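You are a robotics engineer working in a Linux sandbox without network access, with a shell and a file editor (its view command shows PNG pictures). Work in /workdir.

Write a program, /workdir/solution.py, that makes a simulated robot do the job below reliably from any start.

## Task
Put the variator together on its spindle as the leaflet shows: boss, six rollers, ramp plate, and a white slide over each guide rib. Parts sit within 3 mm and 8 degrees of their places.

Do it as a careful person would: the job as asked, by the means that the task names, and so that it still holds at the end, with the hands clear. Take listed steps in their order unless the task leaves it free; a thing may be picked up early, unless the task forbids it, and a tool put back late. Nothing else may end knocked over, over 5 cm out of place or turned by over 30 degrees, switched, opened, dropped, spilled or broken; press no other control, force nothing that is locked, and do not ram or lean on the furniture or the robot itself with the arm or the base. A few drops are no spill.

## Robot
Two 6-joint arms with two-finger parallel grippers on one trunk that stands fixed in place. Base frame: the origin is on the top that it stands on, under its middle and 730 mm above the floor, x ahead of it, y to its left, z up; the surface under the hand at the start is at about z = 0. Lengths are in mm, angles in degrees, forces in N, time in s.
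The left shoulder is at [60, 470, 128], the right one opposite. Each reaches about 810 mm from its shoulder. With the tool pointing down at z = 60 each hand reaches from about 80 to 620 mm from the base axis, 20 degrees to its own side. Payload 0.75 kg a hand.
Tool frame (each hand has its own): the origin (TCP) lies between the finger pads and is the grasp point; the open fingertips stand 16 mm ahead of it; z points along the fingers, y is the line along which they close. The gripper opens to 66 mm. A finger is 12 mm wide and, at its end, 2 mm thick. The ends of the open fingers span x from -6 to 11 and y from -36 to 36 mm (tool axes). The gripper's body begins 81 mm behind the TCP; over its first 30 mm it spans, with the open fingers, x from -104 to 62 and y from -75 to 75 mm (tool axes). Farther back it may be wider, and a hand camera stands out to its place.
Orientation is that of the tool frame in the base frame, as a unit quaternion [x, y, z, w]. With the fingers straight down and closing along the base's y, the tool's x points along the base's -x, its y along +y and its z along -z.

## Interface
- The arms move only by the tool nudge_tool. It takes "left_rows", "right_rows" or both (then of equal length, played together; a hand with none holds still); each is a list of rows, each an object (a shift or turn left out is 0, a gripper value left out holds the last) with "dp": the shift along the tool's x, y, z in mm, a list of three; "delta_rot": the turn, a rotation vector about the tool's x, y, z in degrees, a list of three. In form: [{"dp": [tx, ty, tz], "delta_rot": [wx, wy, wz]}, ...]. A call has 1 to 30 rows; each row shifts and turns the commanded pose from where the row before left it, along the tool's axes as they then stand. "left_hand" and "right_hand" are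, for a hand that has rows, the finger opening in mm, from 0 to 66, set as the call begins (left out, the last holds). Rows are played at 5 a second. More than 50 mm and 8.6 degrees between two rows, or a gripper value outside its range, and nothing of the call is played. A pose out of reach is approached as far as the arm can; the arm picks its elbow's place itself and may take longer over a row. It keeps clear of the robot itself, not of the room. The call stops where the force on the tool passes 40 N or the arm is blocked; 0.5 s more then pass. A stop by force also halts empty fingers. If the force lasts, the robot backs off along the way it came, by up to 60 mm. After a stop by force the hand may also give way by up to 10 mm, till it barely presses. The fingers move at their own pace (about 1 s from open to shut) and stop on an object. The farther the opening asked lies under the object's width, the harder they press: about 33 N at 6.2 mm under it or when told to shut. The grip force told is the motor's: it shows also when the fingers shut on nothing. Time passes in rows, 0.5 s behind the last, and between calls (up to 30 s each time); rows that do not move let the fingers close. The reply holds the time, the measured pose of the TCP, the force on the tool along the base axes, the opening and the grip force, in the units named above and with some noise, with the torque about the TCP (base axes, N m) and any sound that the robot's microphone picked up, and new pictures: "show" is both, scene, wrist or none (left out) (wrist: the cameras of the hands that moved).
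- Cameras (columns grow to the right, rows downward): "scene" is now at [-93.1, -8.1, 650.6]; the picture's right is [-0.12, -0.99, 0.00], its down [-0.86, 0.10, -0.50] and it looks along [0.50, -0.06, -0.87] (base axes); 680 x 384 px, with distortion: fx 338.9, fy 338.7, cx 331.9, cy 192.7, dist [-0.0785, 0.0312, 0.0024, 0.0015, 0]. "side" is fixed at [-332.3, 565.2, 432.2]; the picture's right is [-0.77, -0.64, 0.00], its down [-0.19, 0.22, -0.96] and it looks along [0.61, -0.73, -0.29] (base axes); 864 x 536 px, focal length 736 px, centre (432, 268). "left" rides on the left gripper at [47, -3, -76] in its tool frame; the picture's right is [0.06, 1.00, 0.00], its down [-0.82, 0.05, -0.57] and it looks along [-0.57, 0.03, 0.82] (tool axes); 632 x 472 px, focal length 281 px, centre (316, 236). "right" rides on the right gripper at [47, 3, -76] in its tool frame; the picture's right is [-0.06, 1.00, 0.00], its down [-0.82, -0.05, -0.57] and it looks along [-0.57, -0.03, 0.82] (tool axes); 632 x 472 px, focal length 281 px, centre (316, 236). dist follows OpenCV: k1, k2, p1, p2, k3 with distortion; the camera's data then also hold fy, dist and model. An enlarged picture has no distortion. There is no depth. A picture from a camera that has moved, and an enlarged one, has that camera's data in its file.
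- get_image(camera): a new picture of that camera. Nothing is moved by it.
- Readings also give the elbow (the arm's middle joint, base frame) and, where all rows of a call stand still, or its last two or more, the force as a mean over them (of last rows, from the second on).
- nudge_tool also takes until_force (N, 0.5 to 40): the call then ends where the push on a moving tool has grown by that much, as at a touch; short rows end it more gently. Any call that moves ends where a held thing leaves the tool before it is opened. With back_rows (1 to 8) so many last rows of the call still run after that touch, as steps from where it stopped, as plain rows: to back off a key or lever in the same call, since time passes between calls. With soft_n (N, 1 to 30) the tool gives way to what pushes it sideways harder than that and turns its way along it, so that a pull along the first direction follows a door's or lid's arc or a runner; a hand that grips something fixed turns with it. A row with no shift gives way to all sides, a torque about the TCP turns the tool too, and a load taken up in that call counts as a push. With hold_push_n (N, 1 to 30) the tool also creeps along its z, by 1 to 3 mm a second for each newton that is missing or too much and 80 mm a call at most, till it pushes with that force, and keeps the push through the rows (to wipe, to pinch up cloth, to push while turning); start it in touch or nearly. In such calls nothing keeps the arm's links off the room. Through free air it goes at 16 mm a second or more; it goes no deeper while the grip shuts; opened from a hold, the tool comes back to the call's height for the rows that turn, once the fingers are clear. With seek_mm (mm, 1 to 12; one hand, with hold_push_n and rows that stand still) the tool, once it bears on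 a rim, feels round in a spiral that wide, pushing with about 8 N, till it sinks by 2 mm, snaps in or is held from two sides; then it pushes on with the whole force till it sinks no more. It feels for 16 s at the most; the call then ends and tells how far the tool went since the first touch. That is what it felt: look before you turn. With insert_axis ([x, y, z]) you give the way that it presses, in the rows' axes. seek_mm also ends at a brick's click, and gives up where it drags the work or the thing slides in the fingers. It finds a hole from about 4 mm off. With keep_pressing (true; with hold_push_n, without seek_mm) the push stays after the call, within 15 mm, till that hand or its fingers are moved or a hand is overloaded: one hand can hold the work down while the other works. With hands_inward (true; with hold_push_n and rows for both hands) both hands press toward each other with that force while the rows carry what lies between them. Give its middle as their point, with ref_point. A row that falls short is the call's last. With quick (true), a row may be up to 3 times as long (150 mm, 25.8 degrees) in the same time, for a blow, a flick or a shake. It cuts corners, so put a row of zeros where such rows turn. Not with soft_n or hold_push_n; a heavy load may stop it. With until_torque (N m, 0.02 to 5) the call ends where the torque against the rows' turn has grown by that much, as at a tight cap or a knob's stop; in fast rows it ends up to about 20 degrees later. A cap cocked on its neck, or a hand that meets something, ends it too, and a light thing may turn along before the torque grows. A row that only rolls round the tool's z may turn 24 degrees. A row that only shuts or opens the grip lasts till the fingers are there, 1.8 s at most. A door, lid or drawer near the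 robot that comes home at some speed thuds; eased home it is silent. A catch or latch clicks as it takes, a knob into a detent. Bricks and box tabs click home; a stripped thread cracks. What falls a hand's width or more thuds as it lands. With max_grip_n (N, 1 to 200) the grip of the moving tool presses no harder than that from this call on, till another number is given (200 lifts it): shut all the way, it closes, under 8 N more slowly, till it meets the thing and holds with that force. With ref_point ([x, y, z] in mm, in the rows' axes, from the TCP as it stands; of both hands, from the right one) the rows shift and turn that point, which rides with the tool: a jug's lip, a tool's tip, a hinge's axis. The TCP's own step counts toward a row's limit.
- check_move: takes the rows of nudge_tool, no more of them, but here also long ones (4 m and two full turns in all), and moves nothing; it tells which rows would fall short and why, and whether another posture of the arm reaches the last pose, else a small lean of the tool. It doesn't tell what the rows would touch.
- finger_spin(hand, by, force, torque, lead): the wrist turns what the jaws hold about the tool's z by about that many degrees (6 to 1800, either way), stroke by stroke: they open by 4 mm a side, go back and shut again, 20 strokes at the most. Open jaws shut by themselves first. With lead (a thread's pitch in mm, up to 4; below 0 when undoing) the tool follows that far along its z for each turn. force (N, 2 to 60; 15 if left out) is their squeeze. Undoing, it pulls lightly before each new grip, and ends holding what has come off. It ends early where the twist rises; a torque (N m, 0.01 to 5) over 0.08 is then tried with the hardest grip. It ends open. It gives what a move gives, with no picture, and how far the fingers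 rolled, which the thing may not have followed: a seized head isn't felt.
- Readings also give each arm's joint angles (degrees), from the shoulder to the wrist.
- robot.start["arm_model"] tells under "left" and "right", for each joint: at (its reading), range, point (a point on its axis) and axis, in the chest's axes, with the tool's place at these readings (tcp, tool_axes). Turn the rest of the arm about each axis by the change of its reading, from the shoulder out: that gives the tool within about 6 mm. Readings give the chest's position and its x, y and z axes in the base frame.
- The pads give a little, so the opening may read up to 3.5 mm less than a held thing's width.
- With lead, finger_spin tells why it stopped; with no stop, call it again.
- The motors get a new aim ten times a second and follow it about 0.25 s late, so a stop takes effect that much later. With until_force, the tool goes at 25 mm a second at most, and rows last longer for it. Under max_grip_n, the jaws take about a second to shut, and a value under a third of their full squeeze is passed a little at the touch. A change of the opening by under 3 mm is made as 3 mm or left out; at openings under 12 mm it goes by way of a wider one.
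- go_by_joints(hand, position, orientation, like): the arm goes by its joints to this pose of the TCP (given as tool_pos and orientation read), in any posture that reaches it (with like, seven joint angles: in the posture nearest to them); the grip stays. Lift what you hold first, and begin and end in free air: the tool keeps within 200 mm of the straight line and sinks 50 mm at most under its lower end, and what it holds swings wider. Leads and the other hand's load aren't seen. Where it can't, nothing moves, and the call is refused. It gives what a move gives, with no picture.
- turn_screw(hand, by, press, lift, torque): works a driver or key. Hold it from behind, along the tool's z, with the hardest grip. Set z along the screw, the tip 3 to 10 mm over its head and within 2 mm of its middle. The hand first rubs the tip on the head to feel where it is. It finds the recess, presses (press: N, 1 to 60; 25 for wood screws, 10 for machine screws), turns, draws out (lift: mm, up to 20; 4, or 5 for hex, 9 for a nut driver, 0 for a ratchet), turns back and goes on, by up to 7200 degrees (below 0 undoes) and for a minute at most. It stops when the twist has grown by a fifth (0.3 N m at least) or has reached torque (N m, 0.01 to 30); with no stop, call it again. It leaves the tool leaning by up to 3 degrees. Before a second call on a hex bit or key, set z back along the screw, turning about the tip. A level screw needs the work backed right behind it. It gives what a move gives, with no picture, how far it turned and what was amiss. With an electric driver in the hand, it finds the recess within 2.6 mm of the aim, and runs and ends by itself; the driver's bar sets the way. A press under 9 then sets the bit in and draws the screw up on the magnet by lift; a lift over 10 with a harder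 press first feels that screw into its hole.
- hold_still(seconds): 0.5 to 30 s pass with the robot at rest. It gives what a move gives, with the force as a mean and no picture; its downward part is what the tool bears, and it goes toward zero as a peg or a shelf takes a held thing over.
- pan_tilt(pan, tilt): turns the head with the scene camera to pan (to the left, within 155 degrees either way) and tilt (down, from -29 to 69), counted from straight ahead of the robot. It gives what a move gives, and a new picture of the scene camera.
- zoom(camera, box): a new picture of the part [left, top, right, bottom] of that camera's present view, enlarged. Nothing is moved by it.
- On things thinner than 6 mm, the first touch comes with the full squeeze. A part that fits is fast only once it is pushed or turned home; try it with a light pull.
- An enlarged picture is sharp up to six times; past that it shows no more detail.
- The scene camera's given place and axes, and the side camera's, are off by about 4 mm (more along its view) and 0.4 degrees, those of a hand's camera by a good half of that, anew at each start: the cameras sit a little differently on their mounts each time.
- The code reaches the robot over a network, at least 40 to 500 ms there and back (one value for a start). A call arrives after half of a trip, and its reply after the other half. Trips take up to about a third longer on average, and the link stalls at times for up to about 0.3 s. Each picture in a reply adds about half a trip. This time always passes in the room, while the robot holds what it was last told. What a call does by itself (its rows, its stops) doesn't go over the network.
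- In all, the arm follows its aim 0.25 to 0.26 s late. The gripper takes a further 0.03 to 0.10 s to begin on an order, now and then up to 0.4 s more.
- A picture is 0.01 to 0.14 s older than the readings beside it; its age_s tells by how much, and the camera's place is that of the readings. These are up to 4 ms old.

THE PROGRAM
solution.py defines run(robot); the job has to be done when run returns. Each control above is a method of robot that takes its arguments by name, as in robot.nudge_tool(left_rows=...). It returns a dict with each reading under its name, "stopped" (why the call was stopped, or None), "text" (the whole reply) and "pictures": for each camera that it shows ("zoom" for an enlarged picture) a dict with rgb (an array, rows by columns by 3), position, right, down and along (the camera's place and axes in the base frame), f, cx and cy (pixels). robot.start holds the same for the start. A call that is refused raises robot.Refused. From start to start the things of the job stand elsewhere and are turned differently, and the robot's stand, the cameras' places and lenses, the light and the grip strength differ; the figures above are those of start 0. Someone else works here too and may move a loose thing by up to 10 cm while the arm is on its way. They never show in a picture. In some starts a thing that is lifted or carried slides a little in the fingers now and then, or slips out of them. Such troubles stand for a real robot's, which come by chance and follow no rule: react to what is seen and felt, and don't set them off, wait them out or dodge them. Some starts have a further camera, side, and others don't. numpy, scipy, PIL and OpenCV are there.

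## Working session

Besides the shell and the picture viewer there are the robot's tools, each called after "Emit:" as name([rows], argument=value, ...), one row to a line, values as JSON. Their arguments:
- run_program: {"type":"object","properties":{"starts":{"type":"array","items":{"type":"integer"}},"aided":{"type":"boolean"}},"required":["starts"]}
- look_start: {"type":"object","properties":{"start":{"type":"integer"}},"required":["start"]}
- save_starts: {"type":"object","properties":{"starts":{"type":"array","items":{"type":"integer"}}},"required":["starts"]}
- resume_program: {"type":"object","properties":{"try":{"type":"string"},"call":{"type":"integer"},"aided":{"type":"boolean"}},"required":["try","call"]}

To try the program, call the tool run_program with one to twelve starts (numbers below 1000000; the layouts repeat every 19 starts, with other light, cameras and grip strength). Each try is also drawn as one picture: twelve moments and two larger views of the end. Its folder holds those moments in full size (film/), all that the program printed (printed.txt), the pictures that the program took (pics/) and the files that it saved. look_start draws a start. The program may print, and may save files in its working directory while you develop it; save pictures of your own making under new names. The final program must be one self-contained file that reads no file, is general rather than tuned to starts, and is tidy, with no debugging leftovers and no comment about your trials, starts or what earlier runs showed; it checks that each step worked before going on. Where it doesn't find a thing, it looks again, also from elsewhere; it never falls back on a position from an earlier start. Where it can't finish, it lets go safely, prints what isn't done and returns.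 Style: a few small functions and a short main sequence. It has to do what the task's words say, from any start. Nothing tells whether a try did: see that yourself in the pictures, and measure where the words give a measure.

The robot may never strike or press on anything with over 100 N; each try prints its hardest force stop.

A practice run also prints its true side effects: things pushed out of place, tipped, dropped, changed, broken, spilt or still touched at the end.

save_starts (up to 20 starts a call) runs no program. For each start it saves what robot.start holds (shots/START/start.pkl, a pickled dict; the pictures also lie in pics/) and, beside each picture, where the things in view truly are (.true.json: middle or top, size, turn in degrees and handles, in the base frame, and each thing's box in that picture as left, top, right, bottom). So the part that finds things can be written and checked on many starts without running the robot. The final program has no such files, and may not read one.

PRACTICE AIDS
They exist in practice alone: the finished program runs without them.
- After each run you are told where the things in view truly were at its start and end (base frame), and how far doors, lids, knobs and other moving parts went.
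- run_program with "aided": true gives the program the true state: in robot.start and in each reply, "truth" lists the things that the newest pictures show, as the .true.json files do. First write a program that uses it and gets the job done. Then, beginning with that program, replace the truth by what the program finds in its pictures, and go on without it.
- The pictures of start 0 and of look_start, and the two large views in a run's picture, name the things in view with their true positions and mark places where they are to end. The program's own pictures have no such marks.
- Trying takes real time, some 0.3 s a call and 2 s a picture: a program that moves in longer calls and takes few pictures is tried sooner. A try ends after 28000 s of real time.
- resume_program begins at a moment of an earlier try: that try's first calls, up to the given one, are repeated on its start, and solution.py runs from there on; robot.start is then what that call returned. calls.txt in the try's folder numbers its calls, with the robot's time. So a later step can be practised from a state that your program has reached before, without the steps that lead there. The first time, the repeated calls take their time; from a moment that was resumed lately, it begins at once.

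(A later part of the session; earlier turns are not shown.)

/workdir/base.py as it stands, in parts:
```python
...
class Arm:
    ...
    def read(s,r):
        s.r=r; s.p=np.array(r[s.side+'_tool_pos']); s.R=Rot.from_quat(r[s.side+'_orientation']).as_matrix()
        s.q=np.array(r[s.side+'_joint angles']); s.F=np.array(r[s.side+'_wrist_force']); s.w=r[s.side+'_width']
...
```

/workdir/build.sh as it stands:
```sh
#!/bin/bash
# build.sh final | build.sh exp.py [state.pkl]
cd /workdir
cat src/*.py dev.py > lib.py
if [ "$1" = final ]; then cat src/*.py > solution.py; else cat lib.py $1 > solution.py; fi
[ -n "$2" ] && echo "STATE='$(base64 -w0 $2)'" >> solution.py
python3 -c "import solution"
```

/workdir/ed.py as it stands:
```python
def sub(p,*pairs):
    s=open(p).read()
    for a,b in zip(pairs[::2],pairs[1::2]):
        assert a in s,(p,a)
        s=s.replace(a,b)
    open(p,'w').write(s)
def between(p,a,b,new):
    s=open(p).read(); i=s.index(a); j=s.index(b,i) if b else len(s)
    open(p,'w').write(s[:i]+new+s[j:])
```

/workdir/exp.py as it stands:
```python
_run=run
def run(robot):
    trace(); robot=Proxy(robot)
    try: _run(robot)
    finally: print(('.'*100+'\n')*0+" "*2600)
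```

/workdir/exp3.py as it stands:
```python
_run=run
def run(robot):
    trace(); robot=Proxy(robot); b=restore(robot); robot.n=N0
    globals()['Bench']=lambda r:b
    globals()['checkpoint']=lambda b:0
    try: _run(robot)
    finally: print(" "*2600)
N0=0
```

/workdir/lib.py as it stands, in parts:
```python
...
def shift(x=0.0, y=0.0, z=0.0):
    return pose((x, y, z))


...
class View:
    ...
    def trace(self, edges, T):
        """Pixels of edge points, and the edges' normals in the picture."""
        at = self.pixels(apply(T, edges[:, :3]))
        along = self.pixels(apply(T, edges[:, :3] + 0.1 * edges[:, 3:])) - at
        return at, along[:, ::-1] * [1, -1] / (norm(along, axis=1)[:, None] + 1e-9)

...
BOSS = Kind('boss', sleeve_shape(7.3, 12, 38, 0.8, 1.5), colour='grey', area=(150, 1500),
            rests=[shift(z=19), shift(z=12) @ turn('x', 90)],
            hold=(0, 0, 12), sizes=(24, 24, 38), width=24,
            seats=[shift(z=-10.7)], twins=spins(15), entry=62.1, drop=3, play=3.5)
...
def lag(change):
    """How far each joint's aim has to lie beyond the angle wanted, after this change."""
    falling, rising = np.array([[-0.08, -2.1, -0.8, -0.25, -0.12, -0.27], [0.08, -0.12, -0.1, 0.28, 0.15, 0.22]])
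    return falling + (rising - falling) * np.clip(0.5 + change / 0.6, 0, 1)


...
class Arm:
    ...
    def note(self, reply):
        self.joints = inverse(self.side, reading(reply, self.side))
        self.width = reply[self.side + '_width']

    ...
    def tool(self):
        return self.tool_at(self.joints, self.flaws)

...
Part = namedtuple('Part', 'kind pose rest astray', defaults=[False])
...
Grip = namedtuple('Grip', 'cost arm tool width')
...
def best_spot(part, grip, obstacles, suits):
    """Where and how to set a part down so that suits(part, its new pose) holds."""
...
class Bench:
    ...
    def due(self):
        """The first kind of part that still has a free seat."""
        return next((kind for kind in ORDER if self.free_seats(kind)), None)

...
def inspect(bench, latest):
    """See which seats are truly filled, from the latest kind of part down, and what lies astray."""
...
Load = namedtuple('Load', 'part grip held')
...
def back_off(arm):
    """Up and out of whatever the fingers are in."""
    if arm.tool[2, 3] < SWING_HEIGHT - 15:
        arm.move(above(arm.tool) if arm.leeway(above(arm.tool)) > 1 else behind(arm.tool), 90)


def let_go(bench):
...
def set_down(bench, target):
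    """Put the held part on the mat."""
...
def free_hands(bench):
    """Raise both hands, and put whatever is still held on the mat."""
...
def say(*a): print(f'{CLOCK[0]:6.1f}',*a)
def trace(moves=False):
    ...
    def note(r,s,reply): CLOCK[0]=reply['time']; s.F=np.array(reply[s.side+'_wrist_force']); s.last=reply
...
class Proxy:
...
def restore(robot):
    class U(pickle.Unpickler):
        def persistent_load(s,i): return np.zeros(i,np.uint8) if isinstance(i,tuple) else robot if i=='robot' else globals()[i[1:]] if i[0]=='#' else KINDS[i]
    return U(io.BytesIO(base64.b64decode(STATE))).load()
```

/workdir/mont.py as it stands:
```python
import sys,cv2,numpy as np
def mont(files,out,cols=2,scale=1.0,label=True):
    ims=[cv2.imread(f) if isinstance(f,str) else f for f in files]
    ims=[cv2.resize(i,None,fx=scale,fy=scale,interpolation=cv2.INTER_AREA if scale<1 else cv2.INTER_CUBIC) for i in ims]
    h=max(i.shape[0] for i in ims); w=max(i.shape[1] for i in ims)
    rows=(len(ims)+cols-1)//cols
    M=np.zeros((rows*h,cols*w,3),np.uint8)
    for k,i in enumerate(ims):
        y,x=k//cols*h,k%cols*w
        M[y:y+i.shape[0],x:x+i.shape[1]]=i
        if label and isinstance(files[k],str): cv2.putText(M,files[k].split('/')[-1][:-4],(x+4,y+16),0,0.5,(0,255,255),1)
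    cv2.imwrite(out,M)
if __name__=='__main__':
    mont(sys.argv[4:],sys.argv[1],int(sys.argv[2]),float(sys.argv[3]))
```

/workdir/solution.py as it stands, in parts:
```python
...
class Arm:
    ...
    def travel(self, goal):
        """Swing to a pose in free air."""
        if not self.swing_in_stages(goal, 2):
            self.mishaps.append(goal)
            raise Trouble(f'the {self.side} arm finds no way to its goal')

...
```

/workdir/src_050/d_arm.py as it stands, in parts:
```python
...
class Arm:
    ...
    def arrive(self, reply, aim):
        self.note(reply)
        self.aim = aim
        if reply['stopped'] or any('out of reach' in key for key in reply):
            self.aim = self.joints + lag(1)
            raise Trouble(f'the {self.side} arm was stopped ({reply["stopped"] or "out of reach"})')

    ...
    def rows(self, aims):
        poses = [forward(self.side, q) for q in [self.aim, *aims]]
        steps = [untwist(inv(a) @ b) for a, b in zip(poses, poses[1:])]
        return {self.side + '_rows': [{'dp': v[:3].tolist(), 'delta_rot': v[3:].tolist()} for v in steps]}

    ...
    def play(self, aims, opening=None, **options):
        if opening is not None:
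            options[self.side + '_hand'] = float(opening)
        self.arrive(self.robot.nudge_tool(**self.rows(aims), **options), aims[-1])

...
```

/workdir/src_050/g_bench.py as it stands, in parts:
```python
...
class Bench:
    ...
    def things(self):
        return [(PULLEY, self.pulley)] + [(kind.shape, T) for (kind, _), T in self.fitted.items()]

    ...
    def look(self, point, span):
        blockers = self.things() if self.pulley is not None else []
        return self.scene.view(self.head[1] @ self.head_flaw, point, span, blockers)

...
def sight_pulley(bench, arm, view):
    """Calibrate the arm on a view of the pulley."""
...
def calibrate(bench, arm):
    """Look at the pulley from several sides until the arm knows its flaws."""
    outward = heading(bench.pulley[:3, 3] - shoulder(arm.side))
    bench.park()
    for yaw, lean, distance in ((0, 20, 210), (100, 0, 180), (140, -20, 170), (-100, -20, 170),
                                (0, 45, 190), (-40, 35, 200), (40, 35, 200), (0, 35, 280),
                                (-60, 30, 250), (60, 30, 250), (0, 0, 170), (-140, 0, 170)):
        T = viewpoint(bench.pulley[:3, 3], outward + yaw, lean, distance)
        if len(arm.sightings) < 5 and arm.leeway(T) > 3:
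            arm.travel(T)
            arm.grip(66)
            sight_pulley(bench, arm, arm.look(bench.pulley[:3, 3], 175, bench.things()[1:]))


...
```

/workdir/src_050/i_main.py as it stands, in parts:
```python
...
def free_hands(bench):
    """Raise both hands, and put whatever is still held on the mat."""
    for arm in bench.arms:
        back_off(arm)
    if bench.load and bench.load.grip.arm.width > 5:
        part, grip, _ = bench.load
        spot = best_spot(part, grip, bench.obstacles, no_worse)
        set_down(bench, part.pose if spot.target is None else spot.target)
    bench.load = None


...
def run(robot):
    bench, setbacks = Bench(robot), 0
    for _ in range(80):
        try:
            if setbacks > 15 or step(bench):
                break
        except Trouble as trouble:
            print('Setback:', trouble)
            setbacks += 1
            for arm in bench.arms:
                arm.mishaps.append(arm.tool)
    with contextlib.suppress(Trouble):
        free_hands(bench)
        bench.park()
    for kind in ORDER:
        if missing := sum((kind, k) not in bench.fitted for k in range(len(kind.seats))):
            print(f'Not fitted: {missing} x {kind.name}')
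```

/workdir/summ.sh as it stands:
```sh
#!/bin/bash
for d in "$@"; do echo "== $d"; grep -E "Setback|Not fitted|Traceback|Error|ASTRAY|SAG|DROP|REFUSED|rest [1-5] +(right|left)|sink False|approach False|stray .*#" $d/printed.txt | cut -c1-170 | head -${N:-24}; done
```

```bash
cd /workdir && sed -n 1,60p runs/051_start121/printed.txt | cut -c1-250; echo; sed -n 10,45p runs/051_start132/printed.txt | cut -c1-250
```

```text
   7.2   sight_pulley # 1 0.74 gap [13.47 12.06 -2.52  5.73 -2.07 -1.33]
  13.0   sight_pulley # 2 0.78 gap [-1.88  2.84 -1.21  2.32  1.9   1.28]
  18.9   sight_pulley # 3 0.72 gap [-0.09  1.45 -1.07  1.32  1.35  1.66]
  23.2   sight_pulley # 4 0.73 gap [ 0.12  0.66 -0.24  0.18  0.1  -0.14]
  28.6   sight_pulley # 5 0.74 gap [-0.54 -0.52  0.3  -0.25 -0.18  0.05]
  28.6 CAL left 5 [-1.47  5.63  0.42  0.04 -0.02  0.61 -0.33 -0.16 -0.03  4.07 -2.8   1.86 -0.62 -2.87  2.29  0.41 -0.06 -0.04] pulley [287.83 -69.12  49.5 ]
  34.3   sight_pulley # 6 0.76 gap [ 6.76 -5.93 -4.78 -1.62 -0.7   2.18]
  39.0   sight_pulley # 7 0.79 gap [ 1.02 -1.52 -0.23  1.59  1.23  1.57]
  42.8   sight_pulley # 8 0.80 gap [ 0.12  0.03 -0.43  1.61  1.36  1.4 ]
  51.3   sight_pulley # 9 0.80 gap [-0.25 -0.25 -0.26 -0.43  0.12  0.04]
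  55.2   sight_pulley # 10 0.78 gap [ 0.03  0.42 -0.    0.09 -0.13 -0.02]
  55.2 CAL right 5 [ 1.41 -3.58  2.81  0.18  0.12 -0.4  -0.53 -0.18  0.2   3.68 -1.28 -1.08 -1.52  0.03 -0.34 -0.09  0.06  0.05] pulley [287.83 -69.12  49.5 ]
  57.9   recognise boss 0.46 [251. -44.  12.] rest 1
  57.9   recognise boss 0.27 [175. -68.  12.] rest 1
  57.9   recognise boss 0.28 [ 170. -203.   12.] rest 1
  57.9   recognise boss 0.57 [236.  81.  19.] rest 0
  57.9 PLAN boss [236.  81.  19.] rest 0  left yaw -75 lean 0 w 24 cost 1.0 -> seat None [215.  35.  19.] lean 0 cost 0.8
  65.3   sight_part # 11 0.59 gap [ 1.22  1.21  2.4  -0.11 -0.27  8.  ]
  70.6    approach True [-0.05  1.05  0.03]
  85.7    approach True [ 0.62 -1.02  0.2 ]
  87.0    sink True [ 0.98 -1.01  0.57] [0.1 0.4 1.1]
  95.7   recognise boss 0.53 [216.  34.  19.] rest 0
  95.7 PLAN boss [216.  34.  19.] rest 0  right yaw -150 lean 0 w 24 cost 1.2 -> seat 0 [288. -69.  39.] lean 0 cost 6.6
 102.9   !! sight_part the boss is not where it was
 102.9   bad # 12 0.15 [ -8.86 -24.66   5.32   0.25  -0.24  -0.03]
Setback: the boss is not where it was
 109.3   recognise boss 0.58 [142. -22.  12.] rest 1
 109.3 PLAN boss [142. -22.  12.] rest 1  right yaw -53 lean 0 w 38 cost 0.9 -> seat None [125. -10.  12.] lean 0 cost 0.9
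 116.3   sight_part # 13 0.74 gap [-0.02 -0.41 -0.54 -0.29  0.34  0.09]
 139.1    approach True [-0.95 -0.46  1.38]
 142.9   !! advance the fingers have not closed on the boss
Setback: the fingers have not closed on the boss
 148.8   recognise boss 0.55 [125.   0.  12.] rest 1
 148.8 PLAN boss [125.   0.  12.] rest 1  left yaw -143 lean 45 w 24 cost 7.3 -> seat None [215.  35.  19.] lean -45 cost 4.9
 157.1   sight_part # 14 0.55 gap [-1.79 -0.72 -1.3  -0.85  1.14  0.76]
 162.5    approach True [ 0.72  0.06 -0.61]
 181.9    approach True [-1.15  0.6   0.74]
 183.2    sink True [ 0.28 -0.51  0.82] [1.1 1.4 4.4]
 190.6   recognise boss 0.53 [214.  34.  19.] rest 0
 190.6 PLAN boss [214.  34.  19.] rest 0  right yaw -60 lean 0 w 24 cost 1.2 -> seat 0 [288. -69.  39.] lean 0 cost 6.6
 197.6   sight_part # 15 0.73 gap [-0.3   0.93  2.18 -0.29 -0.26 -8.  ]
 219.9    approach True [ 0.03 -0.12  1.07]
 230.7   sight_held # 16 0.54 gap [-0.01 -0.25  0.39  0.11 -0.22 -0.  ] [  3.5   -0.06  26.54  89.97 155.84   0.37]
 230.7   pulley_error # 17 0.75 gap [-0.08 -0.02  0.01  0.    0.01 -0.01]
 236.2    approach True [-0.51  0.07  2.41]
 242.6    sink True [0.32 0.03 0.84] [0.  0.1 9.3]
 251.4   pulley_error # 18 0.75 gap [ 0.05 -0.38 -0.07 -0.01  0.    0.06]
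 257.6   pulley_error # 19 0.76 gap [ 0.16 -0.25  0.01 -0.01 -0.    0.06]
 257.6   seated boss True 0.64 0.64 [-0.5 -0.4  0.9  0.3  2.1  0. ]
 260.1   recognise roller 0.65 [132. -79.   9.] rest 0
 260.1 PLAN roller [132. -79.   9.] rest 0  right yaw -49 lean 0 w 14 cost 1.3 -> seat 5 [313. -69.  43.] lean 15 cost 7.9
 267.8   sight_part # 20 0.71 gap [-0.09  0.58  1.04 -0.12  0.13  0.33]
 279.3    approach True [-1.67  1.23  0.87]
 288.2   sight_held # 21 0.51 gap [-0.08  0.3   0.2   0.01 -0.   -0.17] [  5.08   0.31  14.89 -89.96  -0.13   0.13]
 288.2   pulley_error # 22 0.67 gap [ 0.02  0.   -0.01 -0.01  0.    0.04]
 300.6    approach True [ 0.38 -0.16 -0.34]
 301.9    sink True [-0.37  0.96  0.41] [ 0.3 -0.3  7.9]
 308.9   recognise roller 0.64 [ 429. -183.    9.] rest 0
 308.9 PLAN roller [ 429. -183.    9.] rest 0  right yaw -154 lean -10 w 14 cost 8.0 -> seat 1 [275. -47.  43.] lean 15 cost 7.9
 317.2   sight_part # 23 0.66 gap [ 0.75  0.05  1.01 -0.06 -0.03 -2.74]

  57.3   sight_pulley # 9 0.79 gap [ 1.12 -0.5  -0.36  1.58  1.09  1.53]
  66.8   sight_pulley # 10 0.79 gap [-0.67  1.15  1.01  0.23  0.3  -0.4 ]
  71.3   sight_pulley # 11 0.70 gap [-0.24 -0.55 -0.34  0.16 -0.   -0.06]
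  71.3 CAL right 5 [-10.93   4.43  -0.92  -0.12   0.62  -0.02   1.31  -0.27  -0.47  -3.63  -1.21   6.42   0.32   0.05  -4.53  -0.22   0.13   0.12] pulley [332.92 -67.57  49.5 ]
  74.8   recognise boss 0.29 [303. -60.  12.] rest 1
  74.8   recognise boss 0.19 [ 149. -133.   12.] rest 1
  74.8   recognise boss 0.60 [453.  27.  19.] rest 0
  74.8 PLAN boss [453.  27.  19.] rest 0  left yaw -45 lean 10 w 24 cost 2.3 -> seat None [140. -25.  19.] lean 10 cost 1.6
  83.4   sight_part # 12 0.55 gap [ 0.52 -0.74  1.41 -0.52 -0.22  4.43]
 108.0    approach True [0.28 0.25 0.01]
 122.8    approach True [-1.81 -0.76 -2.34]
 124.5    sink True [ 0.2   1.01 -0.8 ] [-0.8  0.6  4.6]
 132.4   recognise boss 0.53 [140. -25.  19.] rest 0
 132.4 PLAN boss [140. -25.  19.] rest 0  right yaw 75 lean 0 w 24 cost 0.9 -> seat 0 [333. -68.  39.] lean 0 cost 6.6
 138.9   sight_part # 13 0.71 gap [ 1.31  1.2  -4.8   0.04 -0.31  0.  ]
 144.7    approach True [ 0.39 -0.84  0.57]
 148.4   !! advance the fingers have not closed on the boss
Setback: the fingers have not closed on the boss
 153.3   recognise boss 0.58 [210.  -4.  19.] rest 0
 153.3 PLAN boss [210.  -4.  19.] rest 0  right yaw -60 lean 0 w 24 cost 0.9 -> seat 0 [333. -68.  39.] lean 0 cost 6.6
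 161.3   sight_part # 14 0.57 gap [ 1.11 -1.23 -3.31  0.1  -0.25  4.88]
 167.3    approach True [ 0.15 -0.1   0.55]
 175.7   sight_held # 15 0.49 gap [-0.11  0.74  1.49 -0.29 -0.11  0.  ] [  4.03   0.09  25.95  89.86 155.64   0.2 ]
 175.7   pulley_error # 16 0.79 gap [ 0.23 -0.07 -0.03 -0.   -0.    0.01]
 188.3    approach True [ 0.01 -0.21 -0.32]
 195.8    sink True [-0.15  0.62  1.16] [ 0.2  1.5 10.1]
 210.5   pulley_error # 17 0.75 gap [-0.22 -0.09 -0.05 -0.01 -0.    0.02]
 217.2   pulley_error # 18 0.75 gap [-0.01  0.02 -0.01  0.   -0.01  0.01]
 217.2   seated boss True 0.61 0.61 [-0.6 -0.4  0.3 -0.7  1.8 -0. ]
 220.0   recognise roller 0.62 [208. -96.   9.] rest 0
 220.0 PLAN roller [208. -96.   9.] rest 0  right yaw 30 lean 0 w 14 cost 1.4 -> seat 5 [358. -68.  43.] lean 15 cost 7.8
 227.1   sight_part # 19 0.51 gap [-0.18 -0.25  2.83  0.44  0.26  0.02]
 233.2    approach True [ 0.12 -0.06  0.23]
 242.8   sight_held # 20 0.44 gap [-0.09  0.12 -0.77  0.14 -0.   -0.49] [   3.41    0.12   16.5    -0.56  127.02 -127.03]
 242.8   pulley_error # 21 0.64 gap [ 0.11  0.11  0.06  0.02 -0.01 -0.02]
 249.2    approach True [ 0.52 -0.19  0.74]
```

```bash
cd /workdir && cat > exp5.py <<'EOF'
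def run(robot):
    s=robot.start
    print({k:s[k] for k in s if k.startswith('right') or k in('stopped','time')})
    r=robot.hold_still(seconds=0.5); print(r['right_width'],r['right_gripper_force'],r['right_tool_pos'])
    p=robot.get_image(camera='right')['pictures']['right']; cv2.imwrite('now.png',p['rgb'][:,:,::-1])
EOF
./build.sh exp5.py; ls runs/051_start121/*.jpg | sed -n 11,14p; ls runs/051_start121/pics | sed -n 1,60p | tr '\n' ' '; sed -n 60,85p runs/051_start121/calls.txt
```

```text
runs/051_start121/011_sight_part.jpg
runs/051_start121/012_sight_part_bad.jpg
runs/051_start121/013_sight_part.jpg
runs/051_start121/014_sight_part.jpg
000_left.json 000_left.png 000_right.json 000_right.png 000_scene.json 000_scene.png 000_side.json 000_side.png 002_scene.json 002_scene.png 003_zoom.json 003_zoom.png 004_zoom.json 004_zoom.png 007_zoom.json 007_zoom.png 012_zoom.json 012_zoom.png 017_zoom.json 017_zoom.png 021_zoom.json 021_zoom.png 026_zoom.json 026_zoom.png 031_zoom.json 031_zoom.png 035_zoom.json 035_zoom.png 038_zoom.json 038_zoom.png 046_zoom.json 046_zoom.png 049_zoom.json 049_zoom.png 052_zoom.json 052_zoom.png 053_zoom.json 053_zoom.png 054_zoom.json 054_zoom.png 055_zoom.json 055_zoom.png 056_zoom.json 056_zoom.png 062_zoom.json 062_zoom.png 085_zoom.json 085_zoom.png 086_zoom.json 086_zoom.png 092_zoom.json 092_zoom.png 097_zoom.json 097_zoom.png 098_zoom.json 098_zoom.png 105_zoom.json 105_zoom.png 128_zoom.json 128_zoom.png 60 79.4 s go_by_joints
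61 82.7 s nudge_tool
62 84.2 s nudge_tool
63 85.7 s nudge_tool
64 87.0 s nudge_tool
65 88.5 s nudge_tool
66 90.7 s nudge_tool
67 92.4 s nudge_tool
68 94.0 s go_by_joints
69 95.7 s go_by_joints
70 95.8 s zoom
71 96.2 s zoom
72 97.3 s check_move
73 99.3 s go_by_joints
74 101.2 s go_by_joints
75 102.9 s nudge_tool
76 103.1 s zoom
77 105.4 s nudge_tool
78 107.4 s go_by_joints
79 109.3 s go_by_joints
80 109.5 s zoom
81 109.8 s zoom
82 110.6 s check_move
83 110.8 s check_move
84 112.4 s go_by_joints
85 114.0 s go_by_joints
```

Emit:
resume_program(try="051_start128", call=96)

```text
start 128: the program ran to its end; ended at 130 s after 2 calls; force stops 0; side effects: none; picture: runs/052_start128/film.png
truly, at the start (base frame, mm): variator boss middle [481.0, -5.0, 19.0], turned 138.0 degrees; ramp plate middle [442.0, -362.0, 7.0], turned -23.0 degrees; roller weight middle [149.0, -87.0, 9.0], turned -76.0 degrees; roller weight middle [446.0, -53.0, 9.0], turned 177.0 degrees; roller weight middle [183.0, 54.0, 9.0], turned -78.0 degrees; roller weight middle [350.0, 10.0, 7.0], turned 158.0 degrees; roller weight middle [381.0, -259.0, 9.0], turned 164.0 degrees; roller weight middle [106.0, -135.0, 9.0], turned -108.0 degrees; plate slide middle [194.0, -115.0, 8.0], turned -79.0 degrees; plate slide middle [473.0, -128.0, 8.0], turned 54.0 degrees; plate slide middle [390.0, -199.0, 8.0], turned 3.0 degrees; new float middle [272.0, 135.0, 11.0], turned -90.0 degrees; cracked float middle [427.0, 230.0, 11.0], turned -90.0 degrees; leaflet middle [629.0, -253.0, 133.0], turned -91.0 degrees; roller holder middle [292.0, -245.0, 5.0], turned -90.0 degrees; leaflet middle [621.0, 260.0, 133.0], turned -90.0 degrees
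truly, at the end (base frame, mm): variator boss middle [337.0, -70.0, 39.0], turned -179.0 degrees; ramp plate middle [442.0, -362.0, 7.0], turned -23.0 degrees; roller weight middle [149.0, -87.0, 9.0], turned -76.0 degrees; roller weight middle [446.0, -53.0, 9.0], turned 177.0 degrees; roller weight middle [183.0, 54.0, 9.0], turned -78.0 degrees; roller weight middle [350.0, 10.0, 7.0], turned 158.0 degrees; roller weight middle [381.0, -259.0, 9.0], turned 164.0 degrees; roller weight middle [106.0, -135.0, 9.0], turned -108.0 degrees; plate slide middle [194.0, -115.0, 8.0], turned -79.0 degrees; plate slide middle [473.0, -128.0, 8.0], turned 54.0 degrees; plate slide middle [390.0, -199.0, 8.0], turned 3.0 degrees; roller holder middle [292.0, -245.0, 5.0], turned -90.0 degrees; new float middle [272.0, 135.0, 11.0], turned -90.0 degrees; float bowl middle [282.0, 430.0, 22.0], turned -90.0 degrees; jet baffle middle [267.0, 360.0, 5.0], turned -90.0 degrees; bowl nut middle [327.0, 365.0, 7.0], turned -90.0 degrees
{'stopped': 'stopped in row 4 (right hand): the held thing left the tool; the commanded pose is now the measured one', 'time': 128.5, 'right_tool_pos': [336.5, -71.8, 91.9], 'right_orientation': [1.0, 0.0, -0.024, 0.002], 'right_wrist_force': [-0.2, -0.7, 1.2], 'right_moment': [0.11, -0.09, -0.01], 'right_width': 13.7, 'right_gripper_force': 25.8, 'right_joint angles': [54.4, 29.3, 0.0, 74.0, 2.1, 78.5, -126.1], 'right_elbow': [175.9, -307.9, 360.1], "right joints allow a turn about the tool's z of": [300.0, -50.0]}
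13.7 26.3 [336.5, -71.8, 91.9]
```

```bash
cd /workdir && python3 - <<'EOF'
from ed import *
sub('src/i_main.py',
'''    """Raise both hands, and put whatever is still held on the mat."""
    for arm in bench.arms:
        back_off(arm)
    if bench.load and bench.load.grip.arm.width > 5:
        part, grip, _ = bench.load
        spot = best_spot(part, grip, bench.obstacles, no_worse)
        set_down(bench, part.pose if spot.target is None else spot.target)
    bench.load = None
''',
'''    """Open fingers that have lost their part, raise both hands, and put what is still held on the mat."""
    if bench.load and bench.load.grip.arm.width < min(bench.load.part.kind.sizes) - 4:
        let_go(bench)
    for arm in bench.arms:
        back_off(arm)
    if bench.load:
        part, grip, _ = bench.load
        spot = best_spot(part, grip, bench.obstacles, no_worse)
        set_down(bench, part.pose if spot.target is None else spot.target)
''')
EOF
python3 mont.py v/m.png 3 0.8 runs/051_start121/pics/085_zoom.png runs/051_start121/pics/092_zoom.png runs/051_start121/pics/097_zoom.png; ls runs/051_start128/state_*; sed -n 36,46p runs/051_start121/film/../calls.txt >/dev/null
```

```text
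runs/051_start128/state_129.pkl
runs/051_start128/state_156.pkl
runs/051_start128/state_182.pkl
runs/051_start128/state_209.pkl
runs/051_start128/state_235.pkl
runs/051_start128/state_258.pkl
runs/051_start128/state_286.pkl
runs/051_start128/state_315.pkl
runs/051_start128/state_350.pkl
runs/051_start128/state_386.pkl
runs/051_start128/state_412.pkl
runs/051_start128/state_436.pkl
runs/051_start128/state_73.pkl
```

View /workdir/v/m.png

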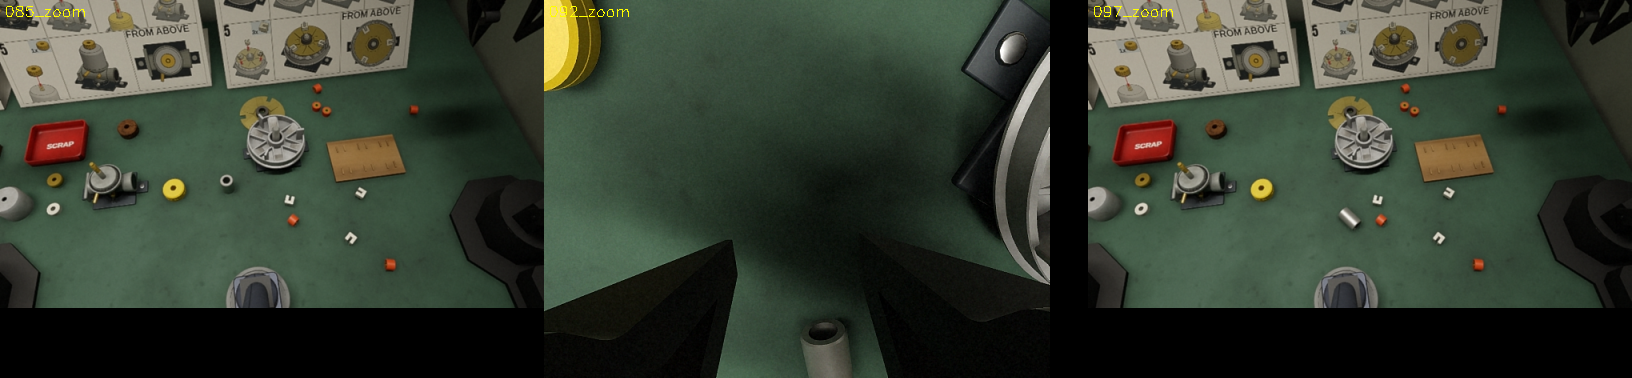

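```bash
cd /workdir && ./build.sh exp3.py runs/051_start128/state_73.pkl
```

```text
(no output)
```

Emit:
resume_program(try="051_start128", call=73)

```text
start 128: the program ran to its end; ended at 657 s after 374 calls; force stops 0; side effects: none; picture: runs/053_start128/film.png
truly, at the start (base frame, mm): variator boss middle [481.0, -5.0, 19.0], turned 138.0 degrees; ramp plate middle [442.0, -362.0, 7.0], turned -23.0 degrees; roller weight middle [149.0, -87.0, 9.0], turned -76.0 degrees; roller weight middle [446.0, -53.0, 9.0], turned 177.0 degrees; roller weight middle [183.0, 54.0, 9.0], turned -78.0 degrees; roller weight middle [350.0, 10.0, 7.0], turned 158.0 degrees; roller weight middle [381.0, -259.0, 9.0], turned 164.0 degrees; roller weight middle [106.0, -135.0, 9.0], turned -108.0 degrees; plate slide middle [194.0, -115.0, 8.0], turned -79.0 degrees; plate slide middle [473.0, -128.0, 8.0], turned 54.0 degrees; plate slide middle [390.0, -199.0, 8.0], turned 3.0 degrees; new float middle [272.0, 135.0, 11.0], turned -90.0 degrees; cracked float middle [427.0, 230.0, 11.0], turned -90.0 degrees; leaflet middle [629.0, -253.0, 133.0], turned -91.0 degrees; roller holder middle [292.0, -245.0, 5.0], turned -90.0 degrees; leaflet middle [621.0, 260.0, 133.0], turned -90.0 degrees
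truly, at the end (base frame, mm): variator boss middle [337.0, -70.0, 39.0], turned -173.0 degrees; ramp plate middle [337.0, -70.0, 65.0], turned -90.0 degrees; roller weight middle [362.0, -70.0, 43.0], turned -180.0 degrees; roller weight middle [324.0, -92.0, 43.0], turned 60.0 degrees; roller weight middle [350.0, -48.0, 43.0], turned -120.0 degrees; roller weight middle [312.0, -70.0, 43.0], turned 0.0 degrees; roller weight middle [350.0, -92.0, 43.0], turned 120.0 degrees; plate slide middle [301.0, -49.0, 62.0], turned 150.0 degrees; plate slide middle [337.0, -111.0, 62.0], turned -90.0 degrees; plate slide middle [373.0, -49.0, 62.0], turned 30.0 degrees; float bowl middle [282.0, 430.0, 22.0], turned -90.0 degrees; jet baffle middle [267.0, 360.0, 5.0], turned -90.0 degrees; bowl nut middle [327.0, 365.0, 7.0], turned -90.0 degrees; scrap tray middle [412.0, 370.0, 12.0], turned -90.0 degrees; roller holder middle [292.0, -245.0, 5.0], turned -90.0 degrees; rocker carrier middle [395.0, 532.0, 21.0], turned -90.0 degrees
```

```bash
cd /workdir && head -24 runs/053_start128/printed.txt | cut -c1-200; ./summ.sh runs/053*
```

```text
 100.3   recognise boss 0.52 [213. -25.  19.] rest 0
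 100.3 PLAN boss [213. -25.  19.] rest 0  right yaw 75 lean 0 w 24 cost 0.8 -> seat 0 [342. -67.  39.] lean 0 cost 6.6
 105.2   sight_part # 1 0.71 gap [ 0.94  1.81 -4.52  0.13 -0.11  8.01]
 110.0    approach True [0.41 0.   0.46]
 119.2   sight_held # 2 0.58 gap [-0.37  0.02 -0.53  0.03 -2.04  0.01] [   2.44   -0.03   28.08  108.59 -141.52   -1.96]
 119.2   pulley_error # 3 0.78 gap [-0.15 -0.05  0.02 -0.   -0.   -0.02]
 124.5    approach True [-0.44 -0.43 -0.05]
 130.3    sink True [-0.28  0.41 -0.26] [-2.1 -1.2  9.7]
 138.9   pulley_error # 4 0.76 gap [-0.03  0.   -0.07 -0.    0.02 -0.03]
 144.6   pulley_error # 5 0.76 gap [ 0.06  0.27  0.03  0.01 -0.01 -0.06]
 144.6   seated boss True 0.64 0.64 [ 0.4  1.1  0.1  3.3 -0.7  0. ]
 146.9   recognise roller 0.64 [154. -85.   9.] rest 0
 146.9 PLAN roller [154. -85.   9.] rest 0  right yaw 104 lean 0 w 14 cost 1.4 -> seat 5 [367. -67.  43.] lean 15 cost 7.8
 152.7   sight_part # 6 0.66 gap [ 0.14 -0.12  1.55  0.   -0.01 -0.76]
 157.7    approach True [-0.61 -0.29  0.23]
 166.5   sight_held # 7 0.47 gap [ 0.53 -0.07  0.31 -0.04  0.    0.14] [   3.35   -0.12   15.6    -0.16 -127.21  127.21]
 166.5   pulley_error # 8 0.64 gap [ 0.1   0.06  0.09  0.02 -0.   -0.05]
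 171.9    approach True [ 0.86 -0.22  1.83]
 173.1    sink True [ 0.23 -0.53  0.6 ] [0.2 0.4 4.5]
 180.8   recognise roller 0.65 [ 111. -132.    9.] rest 0
 180.8 PLAN roller [ 111. -132.    9.] rest 0  right yaw 73 lean -10 w 14 cost 2.2 -> seat 1 [329. -45.  43.] lean 15 cost 7.8
 186.4   sight_part # 9 0.62 gap [-0.43 -0.13  1.51  0.01  0.02 -0.77]
 191.2    approach True [ 0.44 -0.18 -1.05]
 200.4   sight_held # 10 0.57 gap [-0.17  0.42  0.95 -0.02  0.02 -0.11] [   2.26   -0.14   16.24   10.56  122.01 -121.99]
== runs/053_start128
 299.0 PLAN roller [355.  13.   7.] rest 1  left yaw 60 lean -35 w 18 cost 5.2 -> seat None [ 110. -190.    9.] lean 55 cost 7.1
Setback: the right arm was stopped (stopped in row 20 (right hand): the held thing left the tool; the commanded pose is now the measured one)
```

```bash
cd /workdir && cat > exp5.py <<'EOF'
def run(robot):
    trace(True); robot=Proxy(robot); b=restore(robot)
    globals()['checkpoint']=lambda b:0
    arm=b.right; arm.note(robot.start); arm.aim=arm.joints+lag(1)
    b.load=Load(Part(BOSS,shift(213,-25,19),0),Grip(0,arm,arm.tool,24),shift(2.4,0,28)); b.unchecked=BOSS
    free_hands(b); say('width',arm.width,arm.tool[:3,3],b.load)
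    inspect(b,BOSS); say(b.due().name)
EOF
./build.sh exp5.py runs/051_start128/state_73.pkl
```

```text
(no output)
```

Emit:
resume_program(try="051_start128", call=96)

```text
start 128: the program ran to its end; ended at 142 s after 10 calls; force stops 0; side effects: none; picture: runs/054_start128/film.png
truly, at the start (base frame, mm): variator boss middle [481.0, -5.0, 19.0], turned 138.0 degrees; ramp plate middle [442.0, -362.0, 7.0], turned -23.0 degrees; roller weight middle [149.0, -87.0, 9.0], turned -76.0 degrees; roller weight middle [446.0, -53.0, 9.0], turned 177.0 degrees; roller weight middle [183.0, 54.0, 9.0], turned -78.0 degrees; roller weight middle [350.0, 10.0, 7.0], turned 158.0 degrees; roller weight middle [381.0, -259.0, 9.0], turned 164.0 degrees; roller weight middle [106.0, -135.0, 9.0], turned -108.0 degrees; plate slide middle [194.0, -115.0, 8.0], turned -79.0 degrees; plate slide middle [473.0, -128.0, 8.0], turned 54.0 degrees; plate slide middle [390.0, -199.0, 8.0], turned 3.0 degrees; new float middle [272.0, 135.0, 11.0], turned -90.0 degrees; cracked float middle [427.0, 230.0, 11.0], turned -90.0 degrees; leaflet middle [629.0, -253.0, 133.0], turned -91.0 degrees; roller holder middle [292.0, -245.0, 5.0], turned -90.0 degrees; leaflet middle [621.0, 260.0, 133.0], turned -90.0 degrees
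truly, at the end (base frame, mm): variator boss middle [337.0, -70.0, 39.0], turned -179.0 degrees; ramp plate middle [442.0, -362.0, 7.0], turned -23.0 degrees; roller weight middle [149.0, -87.0, 9.0], turned -76.0 degrees; roller weight middle [446.0, -53.0, 9.0], turned 177.0 degrees; roller weight middle [183.0, 54.0, 9.0], turned -78.0 degrees; roller weight middle [350.0, 10.0, 7.0], turned 158.0 degrees; roller weight middle [381.0, -259.0, 9.0], turned 164.0 degrees; roller weight middle [106.0, -135.0, 9.0], turned -108.0 degrees; plate slide middle [194.0, -115.0, 8.0], turned -79.0 degrees; plate slide middle [473.0, -128.0, 8.0], turned 54.0 degrees; plate slide middle [390.0, -199.0, 8.0], turned 3.0 degrees; roller holder middle [292.0, -245.0, 5.0], turned -90.0 degrees; float bowl middle [282.0, 430.0, 22.0], turned -90.0 degrees; new float middle [272.0, 135.0, 11.0], turned -90.0 degrees; jet baffle middle [267.0, 360.0, 5.0], turned -90.0 degrees; bowl nut middle [327.0, 365.0, 7.0], turned -90.0 degrees
 131.9     move 30 [341.6 -66.8 111.1] off [0.88 1.08 8.57 0.09] F [-0.2 -0.1 -3.4] w 27.7
 133.3     move 90 [342.5 -65.7 138. ] off [1.47 0.1  9.54 0.09] F [ 0.  -0.5 -2.8] w 27.7
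 133.3 width 27.7 [343.94 -65.62 147.54] None
 136.5   pulley_error # 1 0.77 gap [ 0.05 -0.03  0.02 -0.   -0.    0.01]
 142.1   pulley_error # 2 0.76 gap [ 0.27  0.1  -0.02  0.   -0.01 -0.03]
 142.1   seated boss True 0.63 0.63 [-0.6 -0.2  1.   0.4  2.4  0. ]
 142.1 roller
```

```bash
cd /workdir && python3 - <<'EOF'
from ed import *
sub('src/i_main.py',
'''        except Trouble as trouble:
''','''        except (Trouble, robot.Refused) as trouble:
''',
'''    with contextlib.suppress(Trouble):
        free_hands(bench)
''','''    with contextlib.suppress(Trouble, robot.Refused):
        free_hands(bench)
''')
sub('src/g_bench.py',
'''            arm.travel(T)
            arm.grip(66)
            sight_pulley(bench, arm, arm.look(bench.pulley[:3, 3], 175, bench.things()[1:]))
''','''            with contextlib.suppress(Trouble):
                arm.travel(T)
                arm.grip(66)
                sight_pulley(bench, arm, arm.look(bench.pulley[:3, 3], 175, bench.things()[1:]))
''')
EOF
./build.sh final && python3 - <<'EOF'
import ast,re,collections
src=open('/workdir/solution.py').read(); t=ast.parse(src)
words=collections.Counter(re.findall(r'[A-Za-z_]\w*',src))
defs=set()
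for n in ast.walk(t):
    if isinstance(n,(ast.FunctionDef,ast.ClassDef)): defs.add(n.name)
    if isinstance(n,ast.Name) and isinstance(n.ctx,ast.Store): defs.add(n.id)
    if isinstance(n,ast.Attribute) and isinstance(n.ctx,ast.Store): defs.add(n.attr)
    if isinstance(n,ast.arg): defs.add(n.arg)
    if isinstance(n,ast.alias): defs.add((n.asname or n.name).split('.')[0])
print('used once:',[d for d in defs if words[d]<2])
for f in ast.walk(t):
    if isinstance(f,ast.FunctionDef):
        st={n.id for n in ast.walk(f) if isinstance(n,ast.Name) and isinstance(n.ctx,ast.Store)}|{a.arg for a in f.args.args}
        ld={n.id for n in ast.walk(f) if isinstance(n,ast.Name) and isinstance(n.ctx,ast.Load)}
        if st-ld-{'_','self'}: print(f.name,'unused',st-ld-{'_','self'})
L=sorted(((f.end_lineno-f.lineno+1,f.name) for f in ast.walk(t) if isinstance(f,ast.FunctionDef)),reverse=True); print(L[:6],len(L))
print(max(map(len,src.splitlines())),len(src.splitlines()))
EOF
grep -nE "open\(|imwrite|pickle|print\(|truth|\bstart [0-9]|#" solution.py | cut -c1-130; grep -n "options" solution.py | head
```

```text
used once: ['run']
[(23, 'pulley_shape'), (20, 'pick'), (20, 'insert'), (18, 'plans'), (17, 'run'), (16, 'step')] 155
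114 1436
23:# ---------------------------------------------------------------- geometry
84:# -------------------------------------------------------------- kinematics
119:# ------------------------------------------------------------------ shapes
191:# ---------------------------------------------------------------- pictures
364:# ------------------------------------------------------------- the variator
517:# -------------------------------------------------------- cameras and arms
691:# ------------------------------------------------------- what is on the table
849:# ---------------------------------------------------------------- planning
969:# ------------------------------------------------------------ the work bench
1085:# ------------------------------------------------------------------ checking
1209:# ------------------------------------------------------------------ handling
1342:# ------------------------------------------------------------------- the job
1427:            print('Setback:', trouble)
1436:            print(f'Not fitted: {missing} x {kind.name}')
622:    def play(self, aims, opening=None, **options):
624:            options[self.side + '_hand'] = float(opening)
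625:        self.arrive(self.robot.nudge_tool(**self.rows(aims), **options), aims[-1])
768:    options = []
774:        options.append((likeness(view, kind, fit) - 0.04 * (rest > 0), rest, fit.pose))
775:    score, rest, T = max(options)
899:    options = [Drop(np.inf, None, None)]
904:            options.append(Drop(cost, seat @ twin, number))
905:    return min(options, key=lambda drop: drop.cost)
933:    held, options = inv(grip.tool) @ part.pose, [Drop(np.inf, None, None)]
```

```bash
cd /workdir && python3 - <<'EOF'
from ed import *
sub('src/d_arm.py',
'''    def play(self, aims, opening=None, **options):
        if opening is not None:
            options[self.side + '_hand'] = float(opening)
        self.arrive(self.robot.nudge_tool(**self.rows(aims), **options), aims[-1])
''','''    def play(self, aims, opening=None):
        hand = {} if opening is None else {self.side + '_hand': float(opening)}
        self.arrive(self.robot.nudge_tool(**self.rows(aims), **hand), aims[-1])
''')
EOF
./build.sh final && cp solution.py final_055.py && rm -rf src_055 && cp -r src src_055 && md5sum solution.py
```

```text
e567ad71141aa83608fdeb63362b236e  solution.py
```

Emit:
run_program(starts=[1007])

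```text
start 1007: the program ran to its end; ended at 652 s after 462 calls; force stops 0; side effects: none; picture: runs/055_start1007/film.png
truly, at the start (base frame, mm): variator boss middle [425.0, 161.0, 19.0], turned 76.0 degrees; ramp plate middle [179.0, -15.0, 7.0], turned 63.0 degrees; roller weight middle [157.0, -126.0, 9.0], turned 132.0 degrees; roller weight middle [374.0, -191.0, 9.0], turned -39.0 degrees; roller weight middle [371.0, -275.0, 9.0], turned -8.0 degrees; roller weight middle [248.0, -138.0, 9.0], turned -14.0 degrees; roller weight middle [416.0, -149.0, 9.0], turned -101.0 degrees; roller weight middle [193.0, -132.0, 9.0], turned -103.0 degrees; plate slide middle [436.0, -223.0, 8.0], turned 89.0 degrees; plate slide middle [399.0, 76.0, 8.0], turned -41.0 degrees; plate slide middle [319.0, -2.0, 8.0], turned 101.0 degrees; new float middle [272.0, 135.0, 11.0], turned -90.0 degrees; roller holder middle [292.0, -245.0, 5.0], turned -90.0 degrees; leaflet middle [601.0, -186.0, 133.0], turned -88.0 degrees; cracked float middle [427.0, 230.0, 11.0], turned -90.0 degrees; jet baffle middle [267.0, 360.0, 5.0], turned -90.0 degrees
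truly, at the end (base frame, mm): variator boss middle [337.0, -70.0, 39.0], turned -30.0 degrees; ramp plate middle [337.0, -70.0, 65.0], turned 30.0 degrees; roller weight middle [351.0, -93.0, 43.0], turned -60.0 degrees; roller weight middle [350.0, -47.0, 43.0], turned -122.0 degrees; roller weight middle [312.0, -70.0, 43.0], turned -179.0 degrees; roller weight middle [363.0, -70.0, 43.0], turned -1.0 degrees; roller weight middle [325.0, -92.0, 43.0], turned -120.0 degrees; roller weight middle [324.0, -48.0, 43.0], turned -60.0 degrees; plate slide middle [337.0, -112.0, 62.0], turned -90.0 degrees; plate slide middle [373.0, -49.0, 62.0], turned 30.0 degrees; plate slide middle [301.0, -49.0, 62.0], turned 150.0 degrees; float bowl middle [282.0, 430.0, 22.0], turned -90.0 degrees; jet baffle middle [267.0, 360.0, 5.0], turned -90.0 degrees; bowl nut middle [327.0, 365.0, 7.0], turned -90.0 degrees; scrap tray middle [412.0, 370.0, 12.0], turned -90.0 degrees; roller holder middle [292.0, -245.0, 5.0], turned -90.0 degrees
Setback: the roller is not where it was
```

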